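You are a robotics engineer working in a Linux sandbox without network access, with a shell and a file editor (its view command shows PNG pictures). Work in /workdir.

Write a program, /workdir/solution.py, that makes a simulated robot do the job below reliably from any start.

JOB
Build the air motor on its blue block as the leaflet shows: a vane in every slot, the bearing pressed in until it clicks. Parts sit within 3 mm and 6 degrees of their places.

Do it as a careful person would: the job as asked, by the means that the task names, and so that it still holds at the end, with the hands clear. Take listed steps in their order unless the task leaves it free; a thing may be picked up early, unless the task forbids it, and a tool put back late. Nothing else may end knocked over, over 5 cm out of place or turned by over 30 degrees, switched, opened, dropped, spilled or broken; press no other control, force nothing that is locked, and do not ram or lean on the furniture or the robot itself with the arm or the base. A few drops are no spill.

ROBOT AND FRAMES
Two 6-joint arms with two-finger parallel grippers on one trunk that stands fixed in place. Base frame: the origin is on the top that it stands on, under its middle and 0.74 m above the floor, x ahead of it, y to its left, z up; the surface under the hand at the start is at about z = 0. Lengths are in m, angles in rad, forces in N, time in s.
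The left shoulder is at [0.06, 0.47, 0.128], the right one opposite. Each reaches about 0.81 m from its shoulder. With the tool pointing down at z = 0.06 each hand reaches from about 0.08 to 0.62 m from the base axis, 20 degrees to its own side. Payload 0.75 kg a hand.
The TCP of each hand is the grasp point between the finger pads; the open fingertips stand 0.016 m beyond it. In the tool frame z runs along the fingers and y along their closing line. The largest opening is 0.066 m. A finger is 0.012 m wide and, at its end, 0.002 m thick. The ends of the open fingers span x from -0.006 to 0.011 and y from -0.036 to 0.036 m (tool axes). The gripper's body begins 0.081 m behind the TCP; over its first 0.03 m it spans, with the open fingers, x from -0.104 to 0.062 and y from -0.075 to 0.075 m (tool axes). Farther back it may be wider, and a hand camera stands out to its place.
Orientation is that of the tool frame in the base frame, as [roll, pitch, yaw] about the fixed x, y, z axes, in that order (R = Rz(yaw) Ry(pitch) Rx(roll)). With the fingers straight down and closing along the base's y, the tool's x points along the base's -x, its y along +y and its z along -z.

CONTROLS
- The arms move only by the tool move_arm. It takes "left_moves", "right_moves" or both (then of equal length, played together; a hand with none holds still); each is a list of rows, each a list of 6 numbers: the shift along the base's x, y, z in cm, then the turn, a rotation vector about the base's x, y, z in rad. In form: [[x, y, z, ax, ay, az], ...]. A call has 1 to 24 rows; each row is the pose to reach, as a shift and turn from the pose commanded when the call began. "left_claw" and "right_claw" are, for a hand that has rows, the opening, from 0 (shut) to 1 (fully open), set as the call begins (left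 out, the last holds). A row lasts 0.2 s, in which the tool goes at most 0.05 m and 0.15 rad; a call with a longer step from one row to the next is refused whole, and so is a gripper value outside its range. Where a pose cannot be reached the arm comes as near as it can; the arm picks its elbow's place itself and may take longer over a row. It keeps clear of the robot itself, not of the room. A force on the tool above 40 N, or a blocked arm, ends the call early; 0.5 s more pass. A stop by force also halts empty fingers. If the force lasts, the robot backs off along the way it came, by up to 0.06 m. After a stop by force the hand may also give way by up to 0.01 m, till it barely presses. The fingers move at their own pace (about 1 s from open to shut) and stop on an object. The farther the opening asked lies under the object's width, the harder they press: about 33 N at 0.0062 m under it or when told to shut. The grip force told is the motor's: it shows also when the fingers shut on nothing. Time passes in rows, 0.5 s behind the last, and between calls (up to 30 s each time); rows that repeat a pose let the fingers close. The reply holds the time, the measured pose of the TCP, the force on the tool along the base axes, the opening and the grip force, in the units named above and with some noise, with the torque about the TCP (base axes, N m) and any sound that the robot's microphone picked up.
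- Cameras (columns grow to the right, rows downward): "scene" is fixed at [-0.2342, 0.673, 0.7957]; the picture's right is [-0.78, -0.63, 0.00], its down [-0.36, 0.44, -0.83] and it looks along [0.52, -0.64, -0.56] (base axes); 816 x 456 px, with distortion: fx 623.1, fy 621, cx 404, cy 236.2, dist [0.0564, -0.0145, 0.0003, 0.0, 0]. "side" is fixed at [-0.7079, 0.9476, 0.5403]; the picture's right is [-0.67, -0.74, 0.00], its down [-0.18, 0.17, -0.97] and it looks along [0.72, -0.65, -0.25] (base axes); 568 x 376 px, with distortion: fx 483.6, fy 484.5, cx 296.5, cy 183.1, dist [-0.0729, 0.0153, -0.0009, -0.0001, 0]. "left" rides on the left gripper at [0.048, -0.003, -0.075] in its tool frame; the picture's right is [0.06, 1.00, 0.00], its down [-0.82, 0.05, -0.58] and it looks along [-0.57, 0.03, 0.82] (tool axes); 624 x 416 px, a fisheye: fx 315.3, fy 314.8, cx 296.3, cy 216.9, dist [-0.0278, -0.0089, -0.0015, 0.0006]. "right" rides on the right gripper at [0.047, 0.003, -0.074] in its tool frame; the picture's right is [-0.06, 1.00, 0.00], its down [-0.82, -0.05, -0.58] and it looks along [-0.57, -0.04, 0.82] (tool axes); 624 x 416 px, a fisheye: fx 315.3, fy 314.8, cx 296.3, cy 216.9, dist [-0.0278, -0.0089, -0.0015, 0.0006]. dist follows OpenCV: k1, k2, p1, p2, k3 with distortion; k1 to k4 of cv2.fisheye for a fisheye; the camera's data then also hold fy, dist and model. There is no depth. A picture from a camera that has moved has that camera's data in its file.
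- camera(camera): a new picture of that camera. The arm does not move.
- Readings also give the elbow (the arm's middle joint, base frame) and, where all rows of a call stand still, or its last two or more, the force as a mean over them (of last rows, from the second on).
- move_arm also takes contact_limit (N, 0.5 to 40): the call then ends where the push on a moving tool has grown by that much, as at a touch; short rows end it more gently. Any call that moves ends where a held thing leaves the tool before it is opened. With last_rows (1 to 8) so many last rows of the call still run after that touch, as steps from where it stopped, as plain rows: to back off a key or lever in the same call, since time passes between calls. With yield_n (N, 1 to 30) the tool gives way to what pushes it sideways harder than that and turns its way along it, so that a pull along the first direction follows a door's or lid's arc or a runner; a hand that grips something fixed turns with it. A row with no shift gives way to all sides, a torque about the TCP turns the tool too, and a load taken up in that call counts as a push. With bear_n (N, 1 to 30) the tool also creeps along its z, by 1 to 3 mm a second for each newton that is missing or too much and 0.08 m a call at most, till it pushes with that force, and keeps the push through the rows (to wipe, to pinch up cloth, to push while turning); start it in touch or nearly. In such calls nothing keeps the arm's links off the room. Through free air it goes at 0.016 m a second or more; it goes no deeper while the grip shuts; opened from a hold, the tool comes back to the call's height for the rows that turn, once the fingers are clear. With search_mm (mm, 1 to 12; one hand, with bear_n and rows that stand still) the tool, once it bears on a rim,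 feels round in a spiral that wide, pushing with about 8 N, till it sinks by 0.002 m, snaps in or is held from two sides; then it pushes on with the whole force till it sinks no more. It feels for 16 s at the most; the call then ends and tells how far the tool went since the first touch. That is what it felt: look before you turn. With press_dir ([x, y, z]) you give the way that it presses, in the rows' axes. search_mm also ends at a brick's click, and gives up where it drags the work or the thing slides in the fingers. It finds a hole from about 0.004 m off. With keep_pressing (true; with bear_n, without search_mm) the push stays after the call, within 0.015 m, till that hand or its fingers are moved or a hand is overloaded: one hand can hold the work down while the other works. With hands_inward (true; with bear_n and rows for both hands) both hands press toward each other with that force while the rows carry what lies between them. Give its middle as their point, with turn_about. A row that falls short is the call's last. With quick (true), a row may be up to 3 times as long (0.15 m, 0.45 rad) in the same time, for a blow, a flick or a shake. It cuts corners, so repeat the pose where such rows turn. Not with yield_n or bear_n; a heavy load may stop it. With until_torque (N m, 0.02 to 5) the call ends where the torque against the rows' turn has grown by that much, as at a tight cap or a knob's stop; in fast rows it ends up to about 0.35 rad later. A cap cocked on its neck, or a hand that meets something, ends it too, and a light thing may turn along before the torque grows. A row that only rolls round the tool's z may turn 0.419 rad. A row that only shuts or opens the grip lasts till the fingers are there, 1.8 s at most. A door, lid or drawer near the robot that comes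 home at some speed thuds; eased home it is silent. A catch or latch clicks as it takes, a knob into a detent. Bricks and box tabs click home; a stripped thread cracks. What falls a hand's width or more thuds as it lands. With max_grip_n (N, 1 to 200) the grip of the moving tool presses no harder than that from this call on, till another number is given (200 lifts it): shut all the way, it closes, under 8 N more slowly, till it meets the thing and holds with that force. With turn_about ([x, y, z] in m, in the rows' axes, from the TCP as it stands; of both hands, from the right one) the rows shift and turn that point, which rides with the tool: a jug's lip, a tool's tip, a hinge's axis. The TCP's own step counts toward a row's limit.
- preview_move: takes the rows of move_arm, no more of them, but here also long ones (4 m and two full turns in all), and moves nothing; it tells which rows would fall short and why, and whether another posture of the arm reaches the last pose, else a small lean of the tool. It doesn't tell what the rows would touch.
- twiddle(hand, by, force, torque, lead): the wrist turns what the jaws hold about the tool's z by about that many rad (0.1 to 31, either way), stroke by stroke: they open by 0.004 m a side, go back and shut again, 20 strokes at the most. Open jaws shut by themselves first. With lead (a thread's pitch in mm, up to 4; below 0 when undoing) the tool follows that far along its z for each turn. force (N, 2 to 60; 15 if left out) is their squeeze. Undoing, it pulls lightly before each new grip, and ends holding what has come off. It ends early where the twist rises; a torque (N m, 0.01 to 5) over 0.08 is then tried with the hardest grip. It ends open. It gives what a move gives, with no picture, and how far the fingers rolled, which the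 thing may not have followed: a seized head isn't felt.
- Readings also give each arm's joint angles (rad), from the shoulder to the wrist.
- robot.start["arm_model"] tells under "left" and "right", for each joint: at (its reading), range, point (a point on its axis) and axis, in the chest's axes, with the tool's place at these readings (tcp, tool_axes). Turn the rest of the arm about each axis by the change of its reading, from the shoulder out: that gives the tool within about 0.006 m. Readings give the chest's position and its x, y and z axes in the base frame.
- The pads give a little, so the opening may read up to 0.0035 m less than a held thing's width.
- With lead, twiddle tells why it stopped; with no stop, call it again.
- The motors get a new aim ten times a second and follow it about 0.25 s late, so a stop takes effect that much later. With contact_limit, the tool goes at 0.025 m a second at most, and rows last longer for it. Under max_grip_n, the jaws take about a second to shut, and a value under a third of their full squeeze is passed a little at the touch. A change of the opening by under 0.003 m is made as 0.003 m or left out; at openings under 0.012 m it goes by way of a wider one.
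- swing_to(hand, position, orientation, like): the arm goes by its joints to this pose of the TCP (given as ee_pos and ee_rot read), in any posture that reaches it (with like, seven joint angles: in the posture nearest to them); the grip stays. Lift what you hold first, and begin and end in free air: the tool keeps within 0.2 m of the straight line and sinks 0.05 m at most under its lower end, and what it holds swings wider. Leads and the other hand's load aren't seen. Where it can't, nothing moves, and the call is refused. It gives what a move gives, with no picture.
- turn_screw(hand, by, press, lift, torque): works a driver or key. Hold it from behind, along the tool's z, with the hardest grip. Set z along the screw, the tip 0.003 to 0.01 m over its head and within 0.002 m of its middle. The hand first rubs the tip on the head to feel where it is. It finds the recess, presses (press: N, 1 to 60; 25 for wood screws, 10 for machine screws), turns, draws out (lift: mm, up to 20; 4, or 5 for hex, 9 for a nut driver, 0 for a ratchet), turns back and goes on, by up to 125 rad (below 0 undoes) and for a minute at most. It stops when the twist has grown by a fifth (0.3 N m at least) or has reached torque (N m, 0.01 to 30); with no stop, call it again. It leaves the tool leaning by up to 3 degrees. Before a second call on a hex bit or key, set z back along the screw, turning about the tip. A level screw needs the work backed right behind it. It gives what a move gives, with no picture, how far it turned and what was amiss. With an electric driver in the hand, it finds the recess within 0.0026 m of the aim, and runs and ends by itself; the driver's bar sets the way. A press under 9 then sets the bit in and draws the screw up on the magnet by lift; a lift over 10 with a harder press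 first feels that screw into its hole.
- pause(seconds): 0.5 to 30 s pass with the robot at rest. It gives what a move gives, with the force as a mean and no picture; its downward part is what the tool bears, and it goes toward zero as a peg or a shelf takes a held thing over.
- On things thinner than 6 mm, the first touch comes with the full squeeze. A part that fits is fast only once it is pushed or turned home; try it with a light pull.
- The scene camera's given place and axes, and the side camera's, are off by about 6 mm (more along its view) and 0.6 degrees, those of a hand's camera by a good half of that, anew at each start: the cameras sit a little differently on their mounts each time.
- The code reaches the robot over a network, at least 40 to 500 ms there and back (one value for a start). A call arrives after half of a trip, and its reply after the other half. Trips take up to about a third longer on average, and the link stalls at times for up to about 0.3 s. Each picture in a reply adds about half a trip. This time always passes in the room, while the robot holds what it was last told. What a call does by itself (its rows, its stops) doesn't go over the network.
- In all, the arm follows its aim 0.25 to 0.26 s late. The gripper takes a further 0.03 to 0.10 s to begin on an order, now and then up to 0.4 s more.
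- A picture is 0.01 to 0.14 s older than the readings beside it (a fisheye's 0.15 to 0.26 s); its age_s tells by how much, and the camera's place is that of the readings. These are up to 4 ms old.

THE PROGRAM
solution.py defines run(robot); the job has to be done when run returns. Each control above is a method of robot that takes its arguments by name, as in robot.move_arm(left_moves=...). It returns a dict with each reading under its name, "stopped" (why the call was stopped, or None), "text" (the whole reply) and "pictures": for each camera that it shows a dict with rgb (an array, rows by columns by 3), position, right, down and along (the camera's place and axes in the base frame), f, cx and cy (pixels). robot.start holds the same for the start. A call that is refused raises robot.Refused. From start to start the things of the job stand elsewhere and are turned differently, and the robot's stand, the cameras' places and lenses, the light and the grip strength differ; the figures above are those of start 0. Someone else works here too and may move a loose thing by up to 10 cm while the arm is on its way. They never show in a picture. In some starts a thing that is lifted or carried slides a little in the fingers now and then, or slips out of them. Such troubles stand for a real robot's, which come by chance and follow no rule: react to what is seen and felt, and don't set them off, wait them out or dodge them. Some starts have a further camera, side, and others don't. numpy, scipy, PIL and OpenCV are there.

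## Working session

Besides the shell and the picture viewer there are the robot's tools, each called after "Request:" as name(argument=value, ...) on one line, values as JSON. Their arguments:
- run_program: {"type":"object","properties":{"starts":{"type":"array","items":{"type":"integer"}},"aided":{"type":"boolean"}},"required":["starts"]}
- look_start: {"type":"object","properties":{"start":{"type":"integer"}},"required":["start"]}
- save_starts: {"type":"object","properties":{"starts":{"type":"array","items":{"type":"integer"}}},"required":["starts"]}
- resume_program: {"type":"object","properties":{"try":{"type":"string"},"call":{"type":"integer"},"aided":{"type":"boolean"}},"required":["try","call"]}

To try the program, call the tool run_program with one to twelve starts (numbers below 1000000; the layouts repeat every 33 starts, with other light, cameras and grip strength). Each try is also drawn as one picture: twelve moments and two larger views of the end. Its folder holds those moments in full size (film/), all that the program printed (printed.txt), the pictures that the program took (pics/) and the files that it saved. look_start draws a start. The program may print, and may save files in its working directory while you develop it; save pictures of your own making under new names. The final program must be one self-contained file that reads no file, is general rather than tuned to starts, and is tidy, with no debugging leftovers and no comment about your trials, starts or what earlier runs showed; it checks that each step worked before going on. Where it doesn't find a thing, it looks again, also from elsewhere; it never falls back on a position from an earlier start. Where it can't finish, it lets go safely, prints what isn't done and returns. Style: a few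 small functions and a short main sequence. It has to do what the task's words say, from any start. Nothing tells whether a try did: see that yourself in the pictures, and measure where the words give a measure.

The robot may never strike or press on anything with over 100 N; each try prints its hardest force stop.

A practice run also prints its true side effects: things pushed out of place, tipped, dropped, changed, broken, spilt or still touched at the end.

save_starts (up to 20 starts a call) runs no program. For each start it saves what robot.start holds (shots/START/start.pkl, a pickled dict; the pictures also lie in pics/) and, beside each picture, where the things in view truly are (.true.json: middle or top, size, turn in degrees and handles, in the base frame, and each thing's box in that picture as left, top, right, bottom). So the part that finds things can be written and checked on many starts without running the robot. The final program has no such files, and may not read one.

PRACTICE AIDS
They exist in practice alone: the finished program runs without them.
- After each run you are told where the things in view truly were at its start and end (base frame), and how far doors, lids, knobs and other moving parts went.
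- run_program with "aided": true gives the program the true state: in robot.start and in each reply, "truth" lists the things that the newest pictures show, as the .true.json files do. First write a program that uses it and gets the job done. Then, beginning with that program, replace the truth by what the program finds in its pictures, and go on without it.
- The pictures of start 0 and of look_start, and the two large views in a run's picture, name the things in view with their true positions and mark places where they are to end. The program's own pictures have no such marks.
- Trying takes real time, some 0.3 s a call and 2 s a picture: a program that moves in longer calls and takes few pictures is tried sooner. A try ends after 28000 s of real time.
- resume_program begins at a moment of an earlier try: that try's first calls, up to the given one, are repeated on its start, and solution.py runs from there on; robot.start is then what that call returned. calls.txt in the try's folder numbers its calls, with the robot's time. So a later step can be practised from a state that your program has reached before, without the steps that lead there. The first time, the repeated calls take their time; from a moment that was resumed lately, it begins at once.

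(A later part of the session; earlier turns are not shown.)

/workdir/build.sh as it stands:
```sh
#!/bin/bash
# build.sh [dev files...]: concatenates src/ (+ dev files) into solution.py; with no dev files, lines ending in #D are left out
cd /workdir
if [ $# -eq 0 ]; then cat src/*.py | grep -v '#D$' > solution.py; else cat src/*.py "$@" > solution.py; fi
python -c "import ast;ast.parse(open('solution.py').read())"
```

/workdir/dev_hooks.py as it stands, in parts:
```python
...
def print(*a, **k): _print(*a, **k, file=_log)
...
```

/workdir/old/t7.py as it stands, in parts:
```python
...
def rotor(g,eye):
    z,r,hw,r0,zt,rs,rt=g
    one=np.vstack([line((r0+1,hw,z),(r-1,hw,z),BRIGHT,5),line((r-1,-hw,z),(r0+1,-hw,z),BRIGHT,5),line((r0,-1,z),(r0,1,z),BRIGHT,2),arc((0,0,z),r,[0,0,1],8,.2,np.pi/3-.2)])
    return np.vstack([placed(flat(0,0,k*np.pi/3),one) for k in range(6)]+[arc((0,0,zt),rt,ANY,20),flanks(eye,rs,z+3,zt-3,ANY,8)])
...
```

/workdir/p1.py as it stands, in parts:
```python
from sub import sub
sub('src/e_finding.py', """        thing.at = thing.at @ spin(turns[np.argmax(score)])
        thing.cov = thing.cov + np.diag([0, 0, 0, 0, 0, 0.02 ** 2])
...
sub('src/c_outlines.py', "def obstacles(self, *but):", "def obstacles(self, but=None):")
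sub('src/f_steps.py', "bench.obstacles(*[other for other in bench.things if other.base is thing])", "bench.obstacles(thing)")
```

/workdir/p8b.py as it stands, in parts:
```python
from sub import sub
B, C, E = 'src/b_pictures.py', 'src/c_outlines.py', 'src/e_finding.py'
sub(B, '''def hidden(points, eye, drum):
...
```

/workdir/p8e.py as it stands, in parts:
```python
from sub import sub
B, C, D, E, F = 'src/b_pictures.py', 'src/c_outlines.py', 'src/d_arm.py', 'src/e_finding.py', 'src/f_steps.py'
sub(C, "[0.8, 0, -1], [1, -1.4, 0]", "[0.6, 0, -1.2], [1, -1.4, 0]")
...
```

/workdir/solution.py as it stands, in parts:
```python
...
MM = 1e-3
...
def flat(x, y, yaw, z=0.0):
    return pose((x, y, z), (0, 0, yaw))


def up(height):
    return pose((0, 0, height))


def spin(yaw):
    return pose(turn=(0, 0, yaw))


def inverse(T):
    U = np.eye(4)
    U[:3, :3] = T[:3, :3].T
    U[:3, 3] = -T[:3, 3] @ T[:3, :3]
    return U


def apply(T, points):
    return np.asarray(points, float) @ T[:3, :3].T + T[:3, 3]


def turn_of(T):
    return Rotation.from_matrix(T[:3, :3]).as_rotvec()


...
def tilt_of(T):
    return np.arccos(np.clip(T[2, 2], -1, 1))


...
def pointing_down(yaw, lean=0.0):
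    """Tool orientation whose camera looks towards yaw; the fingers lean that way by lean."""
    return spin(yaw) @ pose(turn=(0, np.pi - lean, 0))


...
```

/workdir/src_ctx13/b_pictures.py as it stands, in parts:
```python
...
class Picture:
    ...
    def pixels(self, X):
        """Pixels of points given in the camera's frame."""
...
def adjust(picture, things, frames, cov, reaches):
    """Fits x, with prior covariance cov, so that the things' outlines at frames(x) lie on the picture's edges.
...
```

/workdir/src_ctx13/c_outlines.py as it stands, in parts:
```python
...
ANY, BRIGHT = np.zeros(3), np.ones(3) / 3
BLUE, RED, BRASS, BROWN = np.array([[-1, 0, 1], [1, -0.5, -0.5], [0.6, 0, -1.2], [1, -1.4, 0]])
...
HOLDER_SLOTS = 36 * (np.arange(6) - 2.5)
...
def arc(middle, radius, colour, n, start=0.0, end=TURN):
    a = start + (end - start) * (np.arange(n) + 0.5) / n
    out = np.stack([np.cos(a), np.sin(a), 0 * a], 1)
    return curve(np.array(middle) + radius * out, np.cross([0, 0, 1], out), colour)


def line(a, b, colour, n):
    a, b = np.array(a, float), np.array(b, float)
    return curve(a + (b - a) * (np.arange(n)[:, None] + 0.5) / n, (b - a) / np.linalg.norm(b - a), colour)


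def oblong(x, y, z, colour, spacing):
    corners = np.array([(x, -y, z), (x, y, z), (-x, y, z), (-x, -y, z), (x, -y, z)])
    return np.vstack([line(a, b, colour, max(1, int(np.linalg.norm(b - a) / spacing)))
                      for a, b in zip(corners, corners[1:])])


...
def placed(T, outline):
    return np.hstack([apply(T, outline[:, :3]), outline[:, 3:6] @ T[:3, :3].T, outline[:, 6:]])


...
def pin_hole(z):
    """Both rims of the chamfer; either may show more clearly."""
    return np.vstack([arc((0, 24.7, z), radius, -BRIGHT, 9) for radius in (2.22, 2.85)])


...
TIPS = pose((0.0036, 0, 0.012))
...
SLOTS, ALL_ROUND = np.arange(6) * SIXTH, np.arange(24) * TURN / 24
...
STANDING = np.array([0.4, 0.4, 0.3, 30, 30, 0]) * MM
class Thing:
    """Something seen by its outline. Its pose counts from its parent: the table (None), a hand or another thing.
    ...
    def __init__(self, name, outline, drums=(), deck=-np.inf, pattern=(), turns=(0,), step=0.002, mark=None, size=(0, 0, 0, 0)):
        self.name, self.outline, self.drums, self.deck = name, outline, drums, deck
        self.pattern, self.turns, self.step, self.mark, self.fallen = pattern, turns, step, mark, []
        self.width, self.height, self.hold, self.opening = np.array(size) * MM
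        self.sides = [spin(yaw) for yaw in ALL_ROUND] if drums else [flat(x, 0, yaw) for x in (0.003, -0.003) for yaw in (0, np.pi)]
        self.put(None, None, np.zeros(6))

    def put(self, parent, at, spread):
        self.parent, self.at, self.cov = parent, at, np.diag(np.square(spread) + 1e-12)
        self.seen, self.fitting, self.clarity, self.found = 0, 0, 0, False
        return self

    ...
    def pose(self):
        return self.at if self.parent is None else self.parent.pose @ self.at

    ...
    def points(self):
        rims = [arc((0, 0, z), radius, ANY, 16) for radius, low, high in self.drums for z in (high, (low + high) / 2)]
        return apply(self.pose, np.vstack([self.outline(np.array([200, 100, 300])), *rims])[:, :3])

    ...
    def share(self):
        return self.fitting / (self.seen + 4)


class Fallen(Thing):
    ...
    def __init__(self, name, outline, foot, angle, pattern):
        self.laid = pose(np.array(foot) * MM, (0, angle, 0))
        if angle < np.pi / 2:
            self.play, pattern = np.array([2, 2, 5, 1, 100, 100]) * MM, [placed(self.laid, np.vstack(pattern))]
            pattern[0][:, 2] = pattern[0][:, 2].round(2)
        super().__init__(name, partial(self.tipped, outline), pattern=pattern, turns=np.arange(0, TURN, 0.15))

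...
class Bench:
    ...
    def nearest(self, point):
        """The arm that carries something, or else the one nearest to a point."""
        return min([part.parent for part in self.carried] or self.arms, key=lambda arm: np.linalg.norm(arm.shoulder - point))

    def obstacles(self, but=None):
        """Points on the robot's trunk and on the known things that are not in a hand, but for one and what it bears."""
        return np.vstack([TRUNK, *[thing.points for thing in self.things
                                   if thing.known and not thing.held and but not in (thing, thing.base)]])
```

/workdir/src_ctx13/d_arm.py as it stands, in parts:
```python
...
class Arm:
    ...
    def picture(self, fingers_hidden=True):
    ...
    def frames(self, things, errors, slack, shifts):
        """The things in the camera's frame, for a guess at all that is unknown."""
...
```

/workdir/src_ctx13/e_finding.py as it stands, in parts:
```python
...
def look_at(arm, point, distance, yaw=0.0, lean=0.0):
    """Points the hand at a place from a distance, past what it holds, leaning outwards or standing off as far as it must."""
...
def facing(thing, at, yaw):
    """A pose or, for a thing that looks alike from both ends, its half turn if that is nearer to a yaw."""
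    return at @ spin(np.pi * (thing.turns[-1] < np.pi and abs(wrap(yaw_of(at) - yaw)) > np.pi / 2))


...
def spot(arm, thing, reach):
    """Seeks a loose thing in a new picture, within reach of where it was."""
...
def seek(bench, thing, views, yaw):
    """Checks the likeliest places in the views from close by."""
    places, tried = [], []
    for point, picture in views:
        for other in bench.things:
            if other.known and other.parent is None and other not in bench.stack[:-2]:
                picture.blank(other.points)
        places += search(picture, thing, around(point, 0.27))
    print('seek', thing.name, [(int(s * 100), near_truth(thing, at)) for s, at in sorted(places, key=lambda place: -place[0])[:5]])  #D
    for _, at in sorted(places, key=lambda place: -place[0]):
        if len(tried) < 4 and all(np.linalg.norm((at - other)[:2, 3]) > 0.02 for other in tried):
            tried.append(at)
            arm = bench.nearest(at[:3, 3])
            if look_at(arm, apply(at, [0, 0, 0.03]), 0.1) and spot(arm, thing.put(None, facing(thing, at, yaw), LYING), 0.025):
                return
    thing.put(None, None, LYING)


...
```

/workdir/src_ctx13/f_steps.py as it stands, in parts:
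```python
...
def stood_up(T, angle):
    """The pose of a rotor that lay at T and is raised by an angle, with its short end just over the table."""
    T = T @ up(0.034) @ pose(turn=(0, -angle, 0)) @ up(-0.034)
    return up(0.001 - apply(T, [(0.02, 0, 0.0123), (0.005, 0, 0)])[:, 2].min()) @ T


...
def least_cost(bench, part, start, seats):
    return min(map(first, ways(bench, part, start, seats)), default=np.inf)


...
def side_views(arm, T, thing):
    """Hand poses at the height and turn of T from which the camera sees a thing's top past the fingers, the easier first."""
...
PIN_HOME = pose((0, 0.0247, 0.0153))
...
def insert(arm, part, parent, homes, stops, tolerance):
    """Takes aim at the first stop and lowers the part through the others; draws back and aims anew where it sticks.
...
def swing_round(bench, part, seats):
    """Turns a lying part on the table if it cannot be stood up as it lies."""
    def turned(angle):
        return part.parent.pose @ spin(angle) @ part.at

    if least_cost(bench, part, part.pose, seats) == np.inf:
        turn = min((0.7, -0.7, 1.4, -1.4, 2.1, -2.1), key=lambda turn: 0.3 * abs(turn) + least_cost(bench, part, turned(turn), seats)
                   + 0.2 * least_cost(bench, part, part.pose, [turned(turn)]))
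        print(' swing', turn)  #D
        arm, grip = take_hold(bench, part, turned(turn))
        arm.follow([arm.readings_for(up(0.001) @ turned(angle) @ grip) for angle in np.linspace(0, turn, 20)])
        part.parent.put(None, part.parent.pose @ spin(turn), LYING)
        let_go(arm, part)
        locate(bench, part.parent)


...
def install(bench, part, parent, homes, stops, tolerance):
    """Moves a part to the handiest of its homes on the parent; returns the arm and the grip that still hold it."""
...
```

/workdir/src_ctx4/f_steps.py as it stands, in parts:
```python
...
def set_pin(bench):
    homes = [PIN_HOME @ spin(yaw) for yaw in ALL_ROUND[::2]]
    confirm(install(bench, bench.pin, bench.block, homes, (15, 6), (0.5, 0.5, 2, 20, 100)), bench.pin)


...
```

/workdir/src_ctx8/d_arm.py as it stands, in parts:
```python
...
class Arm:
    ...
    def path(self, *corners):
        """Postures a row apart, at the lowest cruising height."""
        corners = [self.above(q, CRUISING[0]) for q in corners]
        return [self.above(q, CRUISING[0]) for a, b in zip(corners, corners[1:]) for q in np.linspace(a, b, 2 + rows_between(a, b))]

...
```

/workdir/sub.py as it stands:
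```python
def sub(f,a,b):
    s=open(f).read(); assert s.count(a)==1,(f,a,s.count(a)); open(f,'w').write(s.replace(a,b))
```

```bash
cd /workdir && sed -n '1,227p;273,300p' src/c_outlines.py
```

```text
# ---------------------------------------------------------------- outlines (sizes in mm)

ANY, BRIGHT = np.zeros(3), np.ones(3) / 3
BLUE, RED, BRASS, BROWN = np.array([[-1, 0, 1], [1, -0.5, -0.5], [0.6, 0, -1.2], [1, -1.4, 0]])
STEEL = np.array([0, 0, 1.0])
ROTOR_DRUMS = ((19.3, 12, 56), (6, 0, 82))
HOLDER_SLOTS = 36 * (np.arange(6) - 2.5)


def curve(points, tangents, colour):
    """Outline rows: point, tangent, and the colour that falls from the tangent's left to its right."""
    return np.hstack([points * MM, np.broadcast_to(tangents, points.shape), np.broadcast_to(colour, points.shape)])


def arc(middle, radius, colour, n, start=0.0, end=TURN):
    a = start + (end - start) * (np.arange(n) + 0.5) / n
    out = np.stack([np.cos(a), np.sin(a), 0 * a], 1)
    return curve(np.array(middle) + radius * out, np.cross([0, 0, 1], out), colour)


def line(a, b, colour, n):
    a, b = np.array(a, float), np.array(b, float)
    return curve(a + (b - a) * (np.arange(n)[:, None] + 0.5) / n, (b - a) / np.linalg.norm(b - a), colour)


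def oblong(x, y, z, colour, spacing):
    corners = np.array([(x, -y, z), (x, y, z), (-x, y, z), (-x, -y, z), (x, -y, z)])
    return np.vstack([line(a, b, colour, max(1, int(np.linalg.norm(b - a) / spacing)))
                      for a, b in zip(corners, corners[1:])])


def flanks(eye, radius, low, high, colour, n, foot=0):
    """The two lines where an eye sees the side of an upright round bar end, and foot points of its lower rim."""
    half = np.arccos(min(radius / (np.hypot(eye[0], eye[1]) + 1e-9), 1))
    ends = bearing_of(eye) + np.array([-half, half])
    (x0, x1), (y0, y1) = radius * np.cos(ends), radius * np.sin(ends)
    rows = np.vstack([line((x1, y1, low), (x1, y1, high), colour, n), line((x0, y0, high), (x0, y0, low), colour, n),
                      arc((0, 0, low), radius, colour, foot, *ends)])
    return rows if half > 0.3 else rows[:0]


def box_rim(eye, half, colour, spacing):
    """The rim of a box that stands on the origin, as an eye sees it."""
    half, middle = np.array(half), np.array([0, 0, half[2]])
    faces = np.vstack([np.eye(3), -np.eye(3)])
    facing = faces @ (eye - middle) > np.tile(half, 2)
    rows = []
    for front in faces[facing]:
        for back in faces[~facing]:
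            along, centre = np.cross(front, back) * half, middle + (front + back) * half
            if along.any():
                rows.append(line(centre - along, centre + along, colour, max(int(2 * np.abs(along).max() / spacing), 6)))
    return np.vstack(rows)


def placed(T, outline):
    return np.hstack([apply(T, outline[:, :3]), outline[:, 3:6] @ T[:3, :3].T, outline[:, 6:]])


def block_outline(eye):
    return np.vstack([oblong(60, 55, 34, BLUE, 5), arc((0, 0, 31.55), 28.66, [1, 0, 0], 50),
                      arc((0, 0, 31.55), 6.3, -BRIGHT, 16), arc((0, 24.7, 31.55), 2.17, -BRIGHT, 10)])


def pin_hole(z):
    """Both rims of the chamfer; either may show more clearly."""
    return np.vstack([arc((0, 24.7, z), radius, -BRIGHT, 9) for radius in (2.22, 2.85)])


def cylinder_outline(eye):
    bottom = arc((0, -2.95, 0), 23.4, ANY, 30)
    through = np.linalg.norm(bottom[:, :2] / MM * (1 - 45 / eye[2]) + eye[:2] * 45 / eye[2] - [0, -2.95], axis=1) < 22
    return np.vstack([arc((0, 0, 45), 28.9, ANY, 50), arc((0, -2.95, 45), 23.7, ANY, 30), bottom[through],
                      pin_hole(45), flanks(eye, 29, 0, 45, ANY, 8, 16)])


def rotor_face(rim):
    sector = np.vstack([line((8.7, 2.2, 56), (18.4, 2.2, 56), BRIGHT, 4), line((18.4, -2.2, 56), (8.7, -2.2, 56), BRIGHT, 4),
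                        arc((0, 0, 56), 19.35, rim, 5, 0.2, TURN / 6 - 0.2)])
    return np.vstack([placed(spin(k * TURN / 6), sector) for k in range(6)])


def rotor_outline(eye):
    outline = np.vstack([rotor_face(ANY), arc((0, 0, 83), 4.9, ANY, 14), flanks(eye, 6, 59, 80, ANY, 6),
                         flanks(eye, 19.6, 12.3, 55, ANY, 6, 20)])
    return outline[in_sight(outline[:, :3], eye * MM, ROTOR_DRUMS)]


def lying_rotor_outline(eye):
    near = bearing_of(eye)
    outline = np.vstack([flanks(eye, 19.8, 14, 54, ANY, 7), flanks(eye, 6, 60, 81, ANY, 9),
                         *[arc((0, 0, z), radius, ANY, n, near - 1.3, near + 1.3)
                           for z, radius, n in ((12.3, 19.7, 15), (55.8, 19.7, 15), (82.7, 5.2, 6))]])
    return outline[in_sight(outline[:, :3], eye * MM, ROTOR_DRUMS)]


def lying_rotor_pattern():
    shaft, body = placed(flat(0.028, 0, 0), oblong(13.5, 5.5, 22, BLUE, 2.5)), placed(flat(-0.0075, 0, 0), oblong(22, 17, 30, BLUE, 4))
    return [shaft[shaft[:, 0] > 0.015], body[(body[:, 0] < 0.014) | (np.abs(body[:, 1]) > 0.007)]]


def lying_cylinder_outline(eye):
    near = bearing_of(eye)
    ends = [arc((0, 0, z), 28.9, ANY, 24, near - 1.35, near + 1.35) for z in (0, 45) if (eye[2] - z) * (z - 1) < 0]
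    faces = [arc((0, 0, z), 28.9, ANY, 24, near + 1.45, near + TURN - 1.45) for z in (0, 45) if (eye[2] - z) * (z - 1) >= 0]
    return np.vstack([flanks(eye, 29, 1, 44, ANY, 16), *ends, *faces])


def plate_outline(eye):
    return np.vstack([arc((0, 0, 11.6), 28.9, ANY, 50), arc((0, 0, 11.6), 14.5, -BRIGHT, 30), arc((0, 0, 6.1), 6.47, ANY, 14),
                      pin_hole(12), flanks(eye, 29, 0.5, 11, ANY, 1, 18)])


def bearing_outline(eye):
    return np.vstack([arc((0, 0, 8), 11.5, RED, 36), arc((0, 0, 8), 8.23, -RED, 26), arc((0, 0, 8), 6.42, ANY, 16)])


def pin_outline(eye):
    near, far = bearing_of(eye), bearing_of(-eye)
    return np.vstack([arc((0, 0, 0.2), 1.6, ANY, 7, near - 1, near + 1), flanks(eye, 2, 1, 20, ANY, 7),
                      arc((0, 0, 68), 1.6, BRASS, 7, far - 1, far + 1), flanks(eye, 2, 21, 67, BRASS, 17)])


def vane_outline(eye):
    return box_rim(eye, (5.5, 1.5, 22), BROWN, 2.2)


def pin_stand_outline(eye):
    return np.vstack([oblong(65, 32, 19, -BLUE, 5), arc((-30, 0, 19), 6.4, -BRIGHT, 16)])


def vane_holder_outline(eye):
    near = [(x, np.copysign(1, eye[0] - x)) for x in HOLDER_SLOTS]
    slots = [line((x + 2.45 * side, -6 * side, 18), (x + 2.45 * side, 6 * side, 18), -BRIGHT, 4) for x, side in near]
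    return np.vstack([oblong(112, 23, 18, -BLUE, 5), *slots])


def finger_edges(opening, sign):
    """Corners along one finger's silhouette in the hand camera, in the tool frame."""
    corners = np.array([(-31.9, 8.5, -69.4), (-16.64, 4.21, -27.05), (-1.36, -0.08, 15.27), (8.56, 0.33, 16.43),
                        (14.77, 15.39, -15.99), (21, 30.5, -48.4)])
    return (corners + [0, opening / MM / 2, 0]) * [1, sign, 1]


def fingers_outline(opening):
    return np.vstack([line(*finger_edges(opening, sign)[k:k + 2], sign * BRIGHT, n)
                      for sign in (1, -1) for k, n in ((1, 16), (2, 6), (3, 16))])


def leaflet_outline(eye):
    return np.vstack([line((-210, -96 + 153 * k, 262 * k), (210, -96 + 153 * k, 262 * k), ANY, 22) for k in np.linspace(0, 1, 16)])


# ---------------------------------------------------------------- the things

TRUNK = np.vstack([arc((-0.33 * np.clip(z - 90, 0, 480), 0, z), 54 if z < 60 else 30 if z < 100 else 22, ANY, 24 if z < 100 else 12)
                   for z in range(10, 700, 20)])[:, :3]
TIPS = pose((0.0036, 0, 0.012))
SIXTH = TURN / 6
SLOTS, ALL_ROUND = np.arange(6) * SIXTH, np.arange(24) * TURN / 24
LYING = np.array([1, 1, 0.1, 1, 1, 20]) * MM
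SLIDING = np.array([1.2, 0.3, 2.5, 15, 70, 25]) * MM
STANDING = np.array([0.4, 0.4, 0.3, 30, 30, 0]) * MM


class Thing:
    """Something seen by its outline. Its pose counts from its parent: the table (None), a hand or another thing.

    drums are its solid round parts (radius, low, high), and deck hides what sticks in it below that height.
    pattern holds the level edges to search for, at the given turns and step. mark is a hole (middle, radius) that tells
    how it is turned, among the multiples of an angle. size is a part's width between the fingers,
    its height, the height at which it is held and the opening to take it with. fallen lists how it may lie other than upright.
    """

    play = LYING

    def __init__(self, name, outline, drums=(), deck=-np.inf, pattern=(), turns=(0,), step=0.002, mark=None, size=(0, 0, 0, 0)):
        self.name, self.outline, self.drums, self.deck = name, outline, drums, deck
        self.pattern, self.turns, self.step, self.mark, self.fallen = pattern, turns, step, mark, []
        self.width, self.height, self.hold, self.opening = np.array(size) * MM
        self.sides = [spin(yaw) for yaw in ALL_ROUND] if drums else [flat(x, 0, yaw) for x in (0.003, -0.003) for yaw in (0, np.pi)]
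        self.put(None, None, np.zeros(6))

    def put(self, parent, at, spread):
        self.parent, self.at, self.cov = parent, at, np.diag(np.square(spread) + 1e-12)
        self.seen, self.fitting, self.clarity, self.found = 0, 0, 0, False
        return self

    def doubt(self, share):
        self.cov = self.cov + np.diag(np.square(share * (SLIDING if self.held else self.play)))

    def shifted(self, x):
        """Held things slide and turn about the fingertips, others about their own origin."""
        change = pose(x[:3], x[3:])
        return TIPS @ change @ inverse(TIPS) @ self.at if self.held else self.at @ change

    @property
    def held(self):
        return isinstance(self.parent, Arm)

    @property
    def lying(self):
        return self.parent in self.fallen

    @property
    def base(self):
        """The thing that stands on the table and carries this one."""
        return self.parent.base if isinstance(self.parent, Thing) else self

    @property
    def known(self):
        return self.base.at is not None

    @property
    def pose(self):
        return self.at if self.parent is None else self.parent.pose @ self.at

    @property
    def points(self):
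        rims = [arc((0, 0, z), radius, ANY, 16) for radius, low, high in self.drums for z in (high, (low + high) / 2)]
        return apply(self.pose, np.vstack([self.outline(np.array([200, 100, 300])), *rims])[:, :3])

    @property
    def share(self):
        return self.fitting / (self.seen + 4)


        self.pin = Thing('pin', pin_outline, [(2, 0, 68)], size=(4, 68, 27, 24))
        self.pin.put(self.stand, pose((0.038, 0, 0.005)), STANDING * 1.5)
        self.vanes = [Thing('vane', vane_outline, size=(3, 44, 36, 20)).put(
            self.holder, flat(x * MM, 0, np.pi / 2, 0.006), STANDING + 2 * LYING * [0.2, 0.2, 0, 0, 0, 1]) for x in HOLDER_SLOTS]
        self.things, self.stack = [self.leaflet, *self.loose, self.pin, *self.vanes], [self.block]
        self.movable = [self.holder, self.cylinder, self.plate, self.bearing]

    @property
    def carried(self):
        return [thing for thing in self.things if thing.held]

    def nearest(self, point):
        """The arm that carries something, or else the one nearest to a point."""
        return min([part.parent for part in self.carried] or self.arms, key=lambda arm: np.linalg.norm(arm.shoulder - point))

    def obstacles(self, but=None):
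        """Points on the robot's trunk and on the known things that are not in a hand, but for one and what it bears."""
        return np.vstack([TRUNK, *[thing.points for thing in self.things
                                   if thing.known and not thing.held and but not in (thing, thing.base)]])
```

```bash
cd /workdir && ./build.sh && wc solution.py && python - <<'E'
import ast,re,collections
s=open('solution.py').read()
t=ast.parse(s)
defs=set()
for n in ast.walk(t):
    if isinstance(n,(ast.FunctionDef,ast.ClassDef)): defs.add(n.name)
for n in t.body:
    if isinstance(n,ast.Assign):
        for x in ast.walk(n.targets[0]):
            if isinstance(x,ast.Name): defs.add(x.id)
    if isinstance(n,(ast.Import,ast.ImportFrom)):
        for a in n.names: defs.add(a.asname or a.name)
for d in sorted(defs):
    if len(re.findall(r'\b'+d+r'\b',s))<2: print('unused',d)
print(collections.Counter(len(l)//10*10 for l in s.split('\n') if len(l)>=110))
print([l.strip()[:60] for l in s.split('\n') if 'print' in l])
# unused locals
for f in ast.walk(t):
    if isinstance(f,ast.FunctionDef):
        st={x.id for x in ast.walk(f) if isinstance(x,ast.Name) and isinstance(x.ctx,ast.Store)}|{a.arg for a in f.args.args}
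        ld={x.id for x in ast.walk(f) if isinstance(x,ast.Name) and isinstance(x.ctx,ast.Load)}
        if st-ld-{'_','self'}: print(f.name, st-ld)
E
python -m pyflakes solution.py 2>&1 | head; awk 'length>128{print FILENAME": "FNR": "length}' solution.py
```

```text
 1689 10366 80310 solution.py
unused run
Counter({110: 87, 120: 44, 130: 10})
["print(f'Stopped, as {trouble}. Not done:', ', '.join(step.__"]
block_outline {'eye'}
bearing_outline {'eye'}
pin_stand_outline {'eye'}
leaflet_outline {'eye'}
python3.13: No module named pyflakes
solution.py: 342: 135
solution.py: 395: 131
solution.py: 400: 132
solution.py: 425: 132
solution.py: 520: 129
solution.py: 643: 133
solution.py: 784: 130
solution.py: 825: 129
solution.py: 890: 136
solution.py: 1407: 133
solution.py: 1507: 135
solution.py: 1540: 134
```

```bash
cd /workdir && awk 'length>125{print FNR": "$0}' solution.py
```

```text
240:     counts = [(int(seen[own].sum()), int(fits[own].sum()), (fits * strength)[own] @ level[own] / (seen[own] @ level[own] + 4))
342:     shaft, body = placed(flat(0.028, 0, 0), oblong(13.5, 5.5, 22, BLUE, 2.5)), placed(flat(-0.0075, 0, 0), oblong(22, 17, 30, BLUE, 4))
354:     return np.vstack([arc((0, 0, 11.6), 28.9, ANY, 50), arc((0, 0, 11.6), 14.5, -BRIGHT, 30), arc((0, 0, 6.1), 6.47, ANY, 14),
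395:     return np.vstack([line((-210, -96 + 153 * k, 262 * k), (210, -96 + 153 * k, 262 * k), ANY, 22) for k in np.linspace(0, 1, 16)])
400: TRUNK = np.vstack([arc((-0.33 * np.clip(z - 90, 0, 480), 0, z), 54 if z < 60 else 30 if z < 100 else 22, ANY, 24 if z < 100 else 12)
416:     its height, the height at which it is held and the opening to take it with. fallen lists how it may lie other than upright.
421:     def __init__(self, name, outline, drums=(), deck=-np.inf, pattern=(), turns=(0,), step=0.002, mark=None, size=(0, 0, 0, 0)):
425:         self.sides = [spin(yaw) for yaw in ALL_ROUND] if drums else [flat(x, 0, yaw) for x in (0.003, -0.003) for yaw in (0, np.pi)]
520:             self.holder, flat(x * MM, 0, np.pi / 2, 0.006), STANDING + 2 * LYING * [0.2, 0.2, 0, 0, 0, 1]) for x in HOLDER_SLOTS]
551:     """The least distance of points in the tool frame from a load's boxes and the gripper, which moves between two openings."""
554:     finger = ([-0.0014, shut / 2, -0.076] + rise * [-0.36, 0, 0], [0.0086, opened / 2 + 0.002, 0.016] + rise * [0.19, 0.45, 0])
643:         x, cov, counts = adjust(picture, things, lambda x: self.frames(things, self.errors, self.slack + x[:6], x[6:]), cov, reaches)
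784:         room = partial(self.clearance, obstacles=self.bench.obstacles(), load=[(points.min(0), points.max(0)) for points in load])
825: OUTLOOKS = ((0.22, -0.46), (0.37, -0.47), (0.48, -0.33), (0.28, -0.3), (0.11, -0.31), (0.07, -0.18), (0.3, -0.14), (0.14, -0.08),
870:         uv = picture.pixels(np.array([apply(inverse(picture.eye) @ thing.pose @ spin(turn), rings[:, :3]) for turn in turns]))
890:             T = pose(point) @ spin(outward) @ pose(turn=(0, -more, 0)) @ pointing_down(yaw, lean) @ pose(past) @ up(-distance - further)
908:     """Fits the things from each guess at the held or else the lowest one's pose; keeps the best fit if it beats a least share.
978:             if look_at(arm, apply(at, [0, 0, 0.03]), 0.1) and spot(arm, thing.put(None, facing(thing, at, yaw), LYING), 0.025):
1103:         starts += [stood_up(start, angle) for angle in (np.pi / 4, np.pi / 2) if part is bench.rotor and tilt_of(seats[0]) < 1]
1272:     seat = TIPS @ pose(off[:3, 3] * [1, 0, 1], turn_of(off) * [0, 1, part.name != 'vane' and not lying]) @ inverse(grip @ TIPS)
1283:     """From beside the motor, measures how the part sits in the fingers; for a part with a pin hole, also how the pin leans."""
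1287:     for view in side_views(arm, place @ inverse(part.at), bench.pin if part.mark else bench.stack[-1])[:2 if part.mark else 1]:
1407:         turn = min((0.7, -0.7, 1.4, -1.4, 2.1, -2.1), key=lambda turn: 0.3 * abs(turn) + least_cost(bench, part, turned(turn), seats)
1507:             lines = [apply(inverse(picture.eye) @ rotor.pose @ flat(0, 0, slot, 0.0545), np.outer(radii, [1, 0, 0])) for slot in SLOTS]
1540:         arm, grip = install(bench, pin, block, [PIN_HOME @ spin(yaw) for yaw in ALL_ROUND[::2]], (20, 12.4), (0.5, 0.5, 2.8, 20, 100))
```

```bash
cd /workdir && cat > p14a.py <<'E'
import sys; sys.path.insert(0,'.')
from sub import sub
b,c,d,e,f=['src/'+n for n in ('b_pictures.py','c_outlines.py','d_arm.py','e_finding.py','f_steps.py')]
sub(b,"""    counts = [(int(seen[own].sum()), int(fits[own].sum()), (fits * strength)[own] @ level[own] / (seen[own] @ level[own] + 4))
              for own in owner == np.arange(count)[:, None]]
""","""    counts = [(seen[own].sum(), fits[own].sum(), (fits * strength)[own] @ level[own] / (seen[own] @ level[own] + 4))
              for own in owner == np.arange(count)[:, None]]
""".replace("seen[own].sum(), fits[own].sum(), (fits","int(seen[own].sum()), int(fits[own].sum()),\n               (fits"))
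sub(c,"""    shaft, body = placed(flat(0.028, 0, 0), oblong(13.5, 5.5, 22, BLUE, 2.5)), placed(flat(-0.0075, 0, 0), oblong(22, 17, 30, BLUE, 4))
""","""    shaft = placed(flat(0.028, 0, 0), oblong(13.5, 5.5, 22, BLUE, 2.5))
    body = placed(flat(-0.0075, 0, 0), oblong(22, 17, 30, BLUE, 4))
""")
sub(c,"""    return np.vstack([arc((0, 0, 11.6), 28.9, ANY, 50), arc((0, 0, 11.6), 14.5, -BRIGHT, 30), arc((0, 0, 6.1), 6.47, ANY, 14),
                      pin_hole(12), flanks""","""    return np.vstack([arc((0, 0, 11.6), 28.9, ANY, 50), arc((0, 0, 11.6), 14.5, -BRIGHT, 30),
                      arc((0, 0, 6.1), 6.47, ANY, 14), pin_hole(12), flanks""")
sub(c,"""    return np.vstack([line((-210, -96 + 153 * k, 262 * k), (210, -96 + 153 * k, 262 * k), ANY, 22) for k in np.linspace(0, 1, 16)])
""","""    return np.vstack([line((-210, y, z), (210, y, z), ANY, 22) for y, z in np.linspace((-96, 0), (57, 262), 16)])
""")
sub(c,"""TRUNK = np.vstack([arc((-0.33 * np.clip(z - 90, 0, 480), 0, z), 54 if z < 60 else 30 if z < 100 else 22, ANY, 24 if z < 100 else 12)
                   for z in range(10, 700, 20)])[:, :3]
""","""TRUNK = np.vstack([arc((-0.33 * np.clip(z - 90, 0, 480), 0, z), 54 if z < 60 else 30 if z < 100 else 22,
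                       ANY, 24 if z < 100 else 12) for z in range(10, 700, 20)])[:, :3]
""")
sub(c,"""    pattern holds the level edges to search for, at the given turns and step. mark is a hole (middle, radius) that tells
    how it is turned, among the multiples of an angle. size is a part's width between the fingers,
    its height, the height at which it is held and the opening to take it with. fallen lists how it may lie other than upright.
""","""    pattern holds the level edges to search for, at the given turns and step.
    mark is a hole (middle, radius) that tells how it is turned, among the multiples of an angle.
    size is a part's width between the fingers, its height, the height at which it is held and the opening to take it with.
    fallen lists how it may lie other than upright.
""")
sub(c,"""    def __init__(self, name, outline, drums=(), deck=-np.inf, pattern=(), turns=(0,), step=0.002, mark=None, size=(0, 0, 0, 0)):
""","""    def __init__(self, name, outline, drums=(), deck=-np.inf, pattern=(), turns=(0,), step=0.002, mark=None,
                 size=(0, 0, 0, 0)):
""")
sub(c,"""        self.sides = [spin(yaw) for yaw in ALL_ROUND] if drums else [flat(x, 0, yaw) for x in (0.003, -0.003) for yaw in (0, np.pi)]
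""","""        self.sides = ROUND_SIDES if drums else FLAT_SIDES
""")
sub(c,"""LYING = np.array(""","""ROUND_SIDES = [spin(yaw) for yaw in ALL_ROUND]
FLAT_SIDES = [flat(x, 0, yaw) for x in (0.003, -0.003) for yaw in (0, np.pi)]
LYING = np.array(""")
sub(c,"""        self.vanes = [Thing('vane', vane_outline, size=(3, 44, 36, 20)).put(
            self.holder, flat(x * MM, 0, np.pi / 2, 0.006), STANDING + 2 * LYING * [0.2, 0.2, 0, 0, 0, 1]) for x in HOLDER_SLOTS]
""","""        self.vanes = [Thing('vane', vane_outline, size=(3, 44, 36, 20)) for _ in HOLDER_SLOTS]
        for vane, x in zip(self.vanes, HOLDER_SLOTS):
            vane.put(self.holder, flat(x * MM, 0, np.pi / 2, 0.006), STANDING + LYING * [0.4, 0.4, 0, 0, 0, 2])
""")
sub(d,'''"""The least distance of points in the tool frame from a load's boxes and the gripper, which moves between two openings."""''',
 '''"""The least distance of points in the tool frame from a load's boxes and from the gripper between two openings."""''')
sub(d,"""    finger = ([-0.0014, shut / 2, -0.076] + rise * [-0.36, 0, 0], [0.0086, opened / 2 + 0.002, 0.016] + rise * [0.19, 0.45, 0])
""","""    finger = ([-0.0014, shut / 2, -0.076] + rise * [-0.36, 0, 0],
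              [0.0086, opened / 2 + 0.002, 0.016] + rise * [0.19, 0.45, 0])
""")
sub(d,"""        x, cov, counts = adjust(picture, things, lambda x: self.frames(things, self.errors, self.slack + x[:6], x[6:]), cov, reaches)
""","""        x, cov, counts = adjust(
            picture, things, lambda x: self.frames(things, self.errors, self.slack + x[:6], x[6:]), cov, reaches)
""")
sub(d,"""        room = partial(self.clearance, obstacles=self.bench.obstacles(), load=[(points.min(0), points.max(0)) for points in load])
""","""        boxes = [(points.min(0), points.max(0)) for points in load]
        room = partial(self.clearance, obstacles=self.bench.obstacles(), load=boxes)
""")
sub(e,"""(0.07, -0.18), (0.3, -0.14), (0.14, -0.08),
            (0.11, 0.31),""","""(0.07, -0.18), (0.3, -0.14),
            (0.14, -0.08), (0.11, 0.31),""")
sub(e,"""        uv = picture.pixels(np.array([apply(inverse(picture.eye) @ thing.pose @ spin(turn), rings[:, :3]) for turn in turns]))
""","""        frame = inverse(picture.eye) @ thing.pose
        uv = picture.pixels(np.array([apply(frame @ spin(turn), rings[:, :3]) for turn in turns]))
""")
sub(e,"""            T = pose(point) @ spin(outward) @ pose(turn=(0, -more, 0)) @ pointing_down(yaw, lean) @ pose(past) @ up(-distance - further)
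""","""            aimed = pose(point) @ spin(outward) @ pose(turn=(0, -more, 0)) @ pointing_down(yaw, lean)
            T = aimed @ pose(past) @ up(-distance - further)
""")
sub(e,'''"""Fits the things from each guess at the held or else the lowest one's pose; keeps the best fit if it beats a least share.''',
 '''"""Fits the things from each guess at the held or else the lowest one's pose; keeps the best if it beats a least share.''')
sub(e,"""            arm = bench.nearest(at[:3, 3])
            if look_at(arm, apply(at, [0, 0, 0.03]), 0.1) and spot(arm, thing.put(None, facing(thing, at, yaw), LYING), 0.025):
""","""            arm, guess = bench.nearest(at[:3, 3]), facing(thing, at, yaw)
            if look_at(arm, apply(at, [0, 0, 0.03]), 0.1) and spot(arm, thing.put(None, guess, LYING), 0.025):
""")
sub(f,"""        starts += [stood_up(start, angle) for angle in (np.pi / 4, np.pi / 2) if part is bench.rotor and tilt_of(seats[0]) < 1]
""","""        if part is bench.rotor and tilt_of(seats[0]) < 1:
            starts += [stood_up(start, angle) for angle in (np.pi / 4, np.pi / 2)]
""")
sub(f,"""    seat = TIPS @ pose(off[:3, 3] * [1, 0, 1], turn_of(off) * [0, 1, part.name != 'vane' and not lying]) @ inverse(grip @ TIPS)
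""","""    rolls = part.name != 'vane' and not lying
    seat = TIPS @ pose(off[:3, 3] * [1, 0, 1], turn_of(off) * [0, 1, rolls]) @ inverse(grip @ TIPS)
""")
sub(f,'''"""From beside the motor, measures how the part sits in the fingers; for a part with a pin hole, also how the pin leans."""''',
 '''"""From beside the motor, measures how the part sits in the fingers and, if it has a pin hole, how the pin leans."""''')
sub(f,"""    for view in side_views(arm, place @ inverse(part.at), bench.pin if part.mark else bench.stack[-1])[:2 if part.mark else 1]:
""","""    target, count = (bench.pin, 2) if part.mark else (bench.stack[-1], 1)
    for view in side_views(arm, place @ inverse(part.at), target)[:count]:
""")
sub(f,"""    if least_cost(bench, part, part.pose, seats) == np.inf:
        turn = min((0.7, -0.7, 1.4, -1.4, 2.1, -2.1), key=lambda turn: 0.3 * abs(turn) + least_cost(bench, part, turned(turn), seats)
                   + 0.2 * least_cost(bench, part, part.pose, [turned(turn)]))
""","""    def cost(angle):
        there = turned(angle)
        return 0.3 * abs(angle) + least_cost(bench, part, there, seats) + 0.2 * least_cost(bench, part, part.pose, [there])

    if least_cost(bench, part, part.pose, seats) == np.inf:
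        turn = min((0.7, -0.7, 1.4, -1.4, 2.1, -2.1), key=cost)
""")
sub(f,"""            lines = [apply(inverse(picture.eye) @ rotor.pose @ flat(0, 0, slot, 0.0545), np.outer(radii, [1, 0, 0])) for slot in SLOTS]
""","""            frame = inverse(picture.eye) @ rotor.pose
            lines = [apply(frame @ flat(0, 0, slot, 0.0545), np.outer(radii, [1, 0, 0])) for slot in SLOTS]
""")
sub(f,"""        arm, grip = install(bench, pin, block, [PIN_HOME @ spin(yaw) for yaw in ALL_ROUND[::2]], (20, 12.4), (0.5, 0.5, 2.8, 20, 100))
""","""        homes = [PIN_HOME @ spin(yaw) for yaw in ALL_ROUND[::2]]
        arm, grip = install(bench, pin, block, homes, (20, 12.4), (0.5, 0.5, 2.8, 20, 100))
""")
E
python p14a.py && ./build.sh && awk 'length>125{print FNR": "$0}' solution.py; cat dry.py | head -40; (OMP_NUM_THREADS=1 timeout 500 python dry.py 1 & OMP_NUM_THREADS=1 timeout 500 python dry.py 6; wait) | tail -30
```

```text
"""dry.py N..: the whole job with an ideal robot and ideal sight; reports the least room to leaflet / pole / parts."""
import sys, time, traceback
from multiprocessing import Pool
import lib
from lib import *
class Ideal:
    Refused = ValueError
    def __init__(s, n):
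        s.start = start(n); s.state = dict(s.start); s.rows = 0; s.calls = 0; s.worst = {}; s.step = ''
    def preview_move(s, **k):
        side = 'left' if 'left_moves' in k else 'right'; arm = [a for a in s.bench.arms if a.side == side][0]
        row = k[side + '_moves'][-1]; p = arm.command[:3, 3] + np.array(row[:3]) / 100
        return dict(text='fall short' if np.hypot(*(p - arm.shoulder)[:2]) < (0.15 if p[2] > 0.04 else 0.13) else '')
    def move_arm(s, **k):
        side = 'left' if 'left_moves' in k else 'right'; arm = [a for a in s.bench.arms if a.side == side][0]
        T0 = arm.command; s.state = dict(s.state); s.calls += 1; last = T0
        b = s.bench; groups = dict(leaflet=b.leaflet.points, pole=TRUNK)
        if s.travelling: groups['parts'] = np.vstack([t.points for t in b.things if t.known and not t.held and t is not b.leaflet])
        load = [apply(inverse(arm.pose), p.points) for p in b.carried if p.parent is arm]; load = [(p.min(0), p.max(0)) for p in load]
        for row in k[side + '_moves']:
            T = pose(T0[:3, 3] + np.array(row[:3]) / 100); T[:3, :3] = pose(turn=row[3:])[:3, :3] @ T0[:3, :3]; s.rows += 1
            if np.linalg.norm((T - last)[:3, 3]) > 0.05 or np.linalg.norm(turn_of(T @ inverse(last))) > 0.15: s.worst['long'] = (0, s.step)
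            last = T; q = joints_for(arm.shoulder, T)
            for name, pts in groups.items():
                if name == 'parts' and T[2, 3] < s.floor: continue
                hand = arm.hand_at(q, arm.errors); P = apply(inverse(hand), pts)
                elbow = apply(pose(arm.shoulder, (0, 0, q[0])) @ pose(turn=(0, q[1], 0)), UPPER_ARM); fore = apply(hand, [0, 0, -HAND]) - elbow
                along = np.clip((pts - elbow) @ fore / FOREARM ** 2, 0, 1)
                r = min(gap_to_hand(P, arm.opening, arm.opening, load), np.linalg.norm(elbow + along[:, None] * fore - pts, axis=1).min() - 0.04)
                if r < s.worst.get(name, (1,))[0]: s.worst[name] = (r, s.step + '/' + side[0] + '/z%d' % (T[2, 3] * 100))
        s.state[side + '_ee_pos'], s.state[side + '_ee_rot'] = T[:3, 3], Rotation.from_matrix(T[:3, :3]).as_euler('xyz')
        if side + '_claw' in k: s.state[side + '_gripper_width'] = k[side + '_claw'] * OPEN
        s.state.update(stopped=None, heard='snap'); return s.state
def bench_for(n, robot):
    L = layout(n); b = Bench(robot); robot.bench = b
    for t, l in zip(b.things[:8], L.things): t.put(None, l.at, LYING)
    if n % 33 == 4: b.holder.put(None, flat(0.042, -0.184, np.radians(-91)), LYING)
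    if not b.leaflet.known:
        scene = Picture(robot.start['pictures']['scene'])
        off = b.block.at[:3, 3] - search(scene, b.block, TABLE)[0][1][:3, 3]
6 rows 2914 cpu 36 pole 8 set_cylinder/r/z15 part 8 set_vane/r/z16 | p:r6 c:r3 p:r0 r:l9 r:r0 v:r2 v:r2 v:r2 v:r2 v:r2 v:r2 f:r2 b:r0 r:r0
1 rows 3008 cpu 40 pole 13 set_cylinder/r/z11 part 7 set_vane/r/z16 | p:l2 c:r0 p:l0 r:l8 r:l2 v:r2 v:r2 v:r2 v:r2 v:r2 v:r2 f:r1 b:r2 r:l0
```

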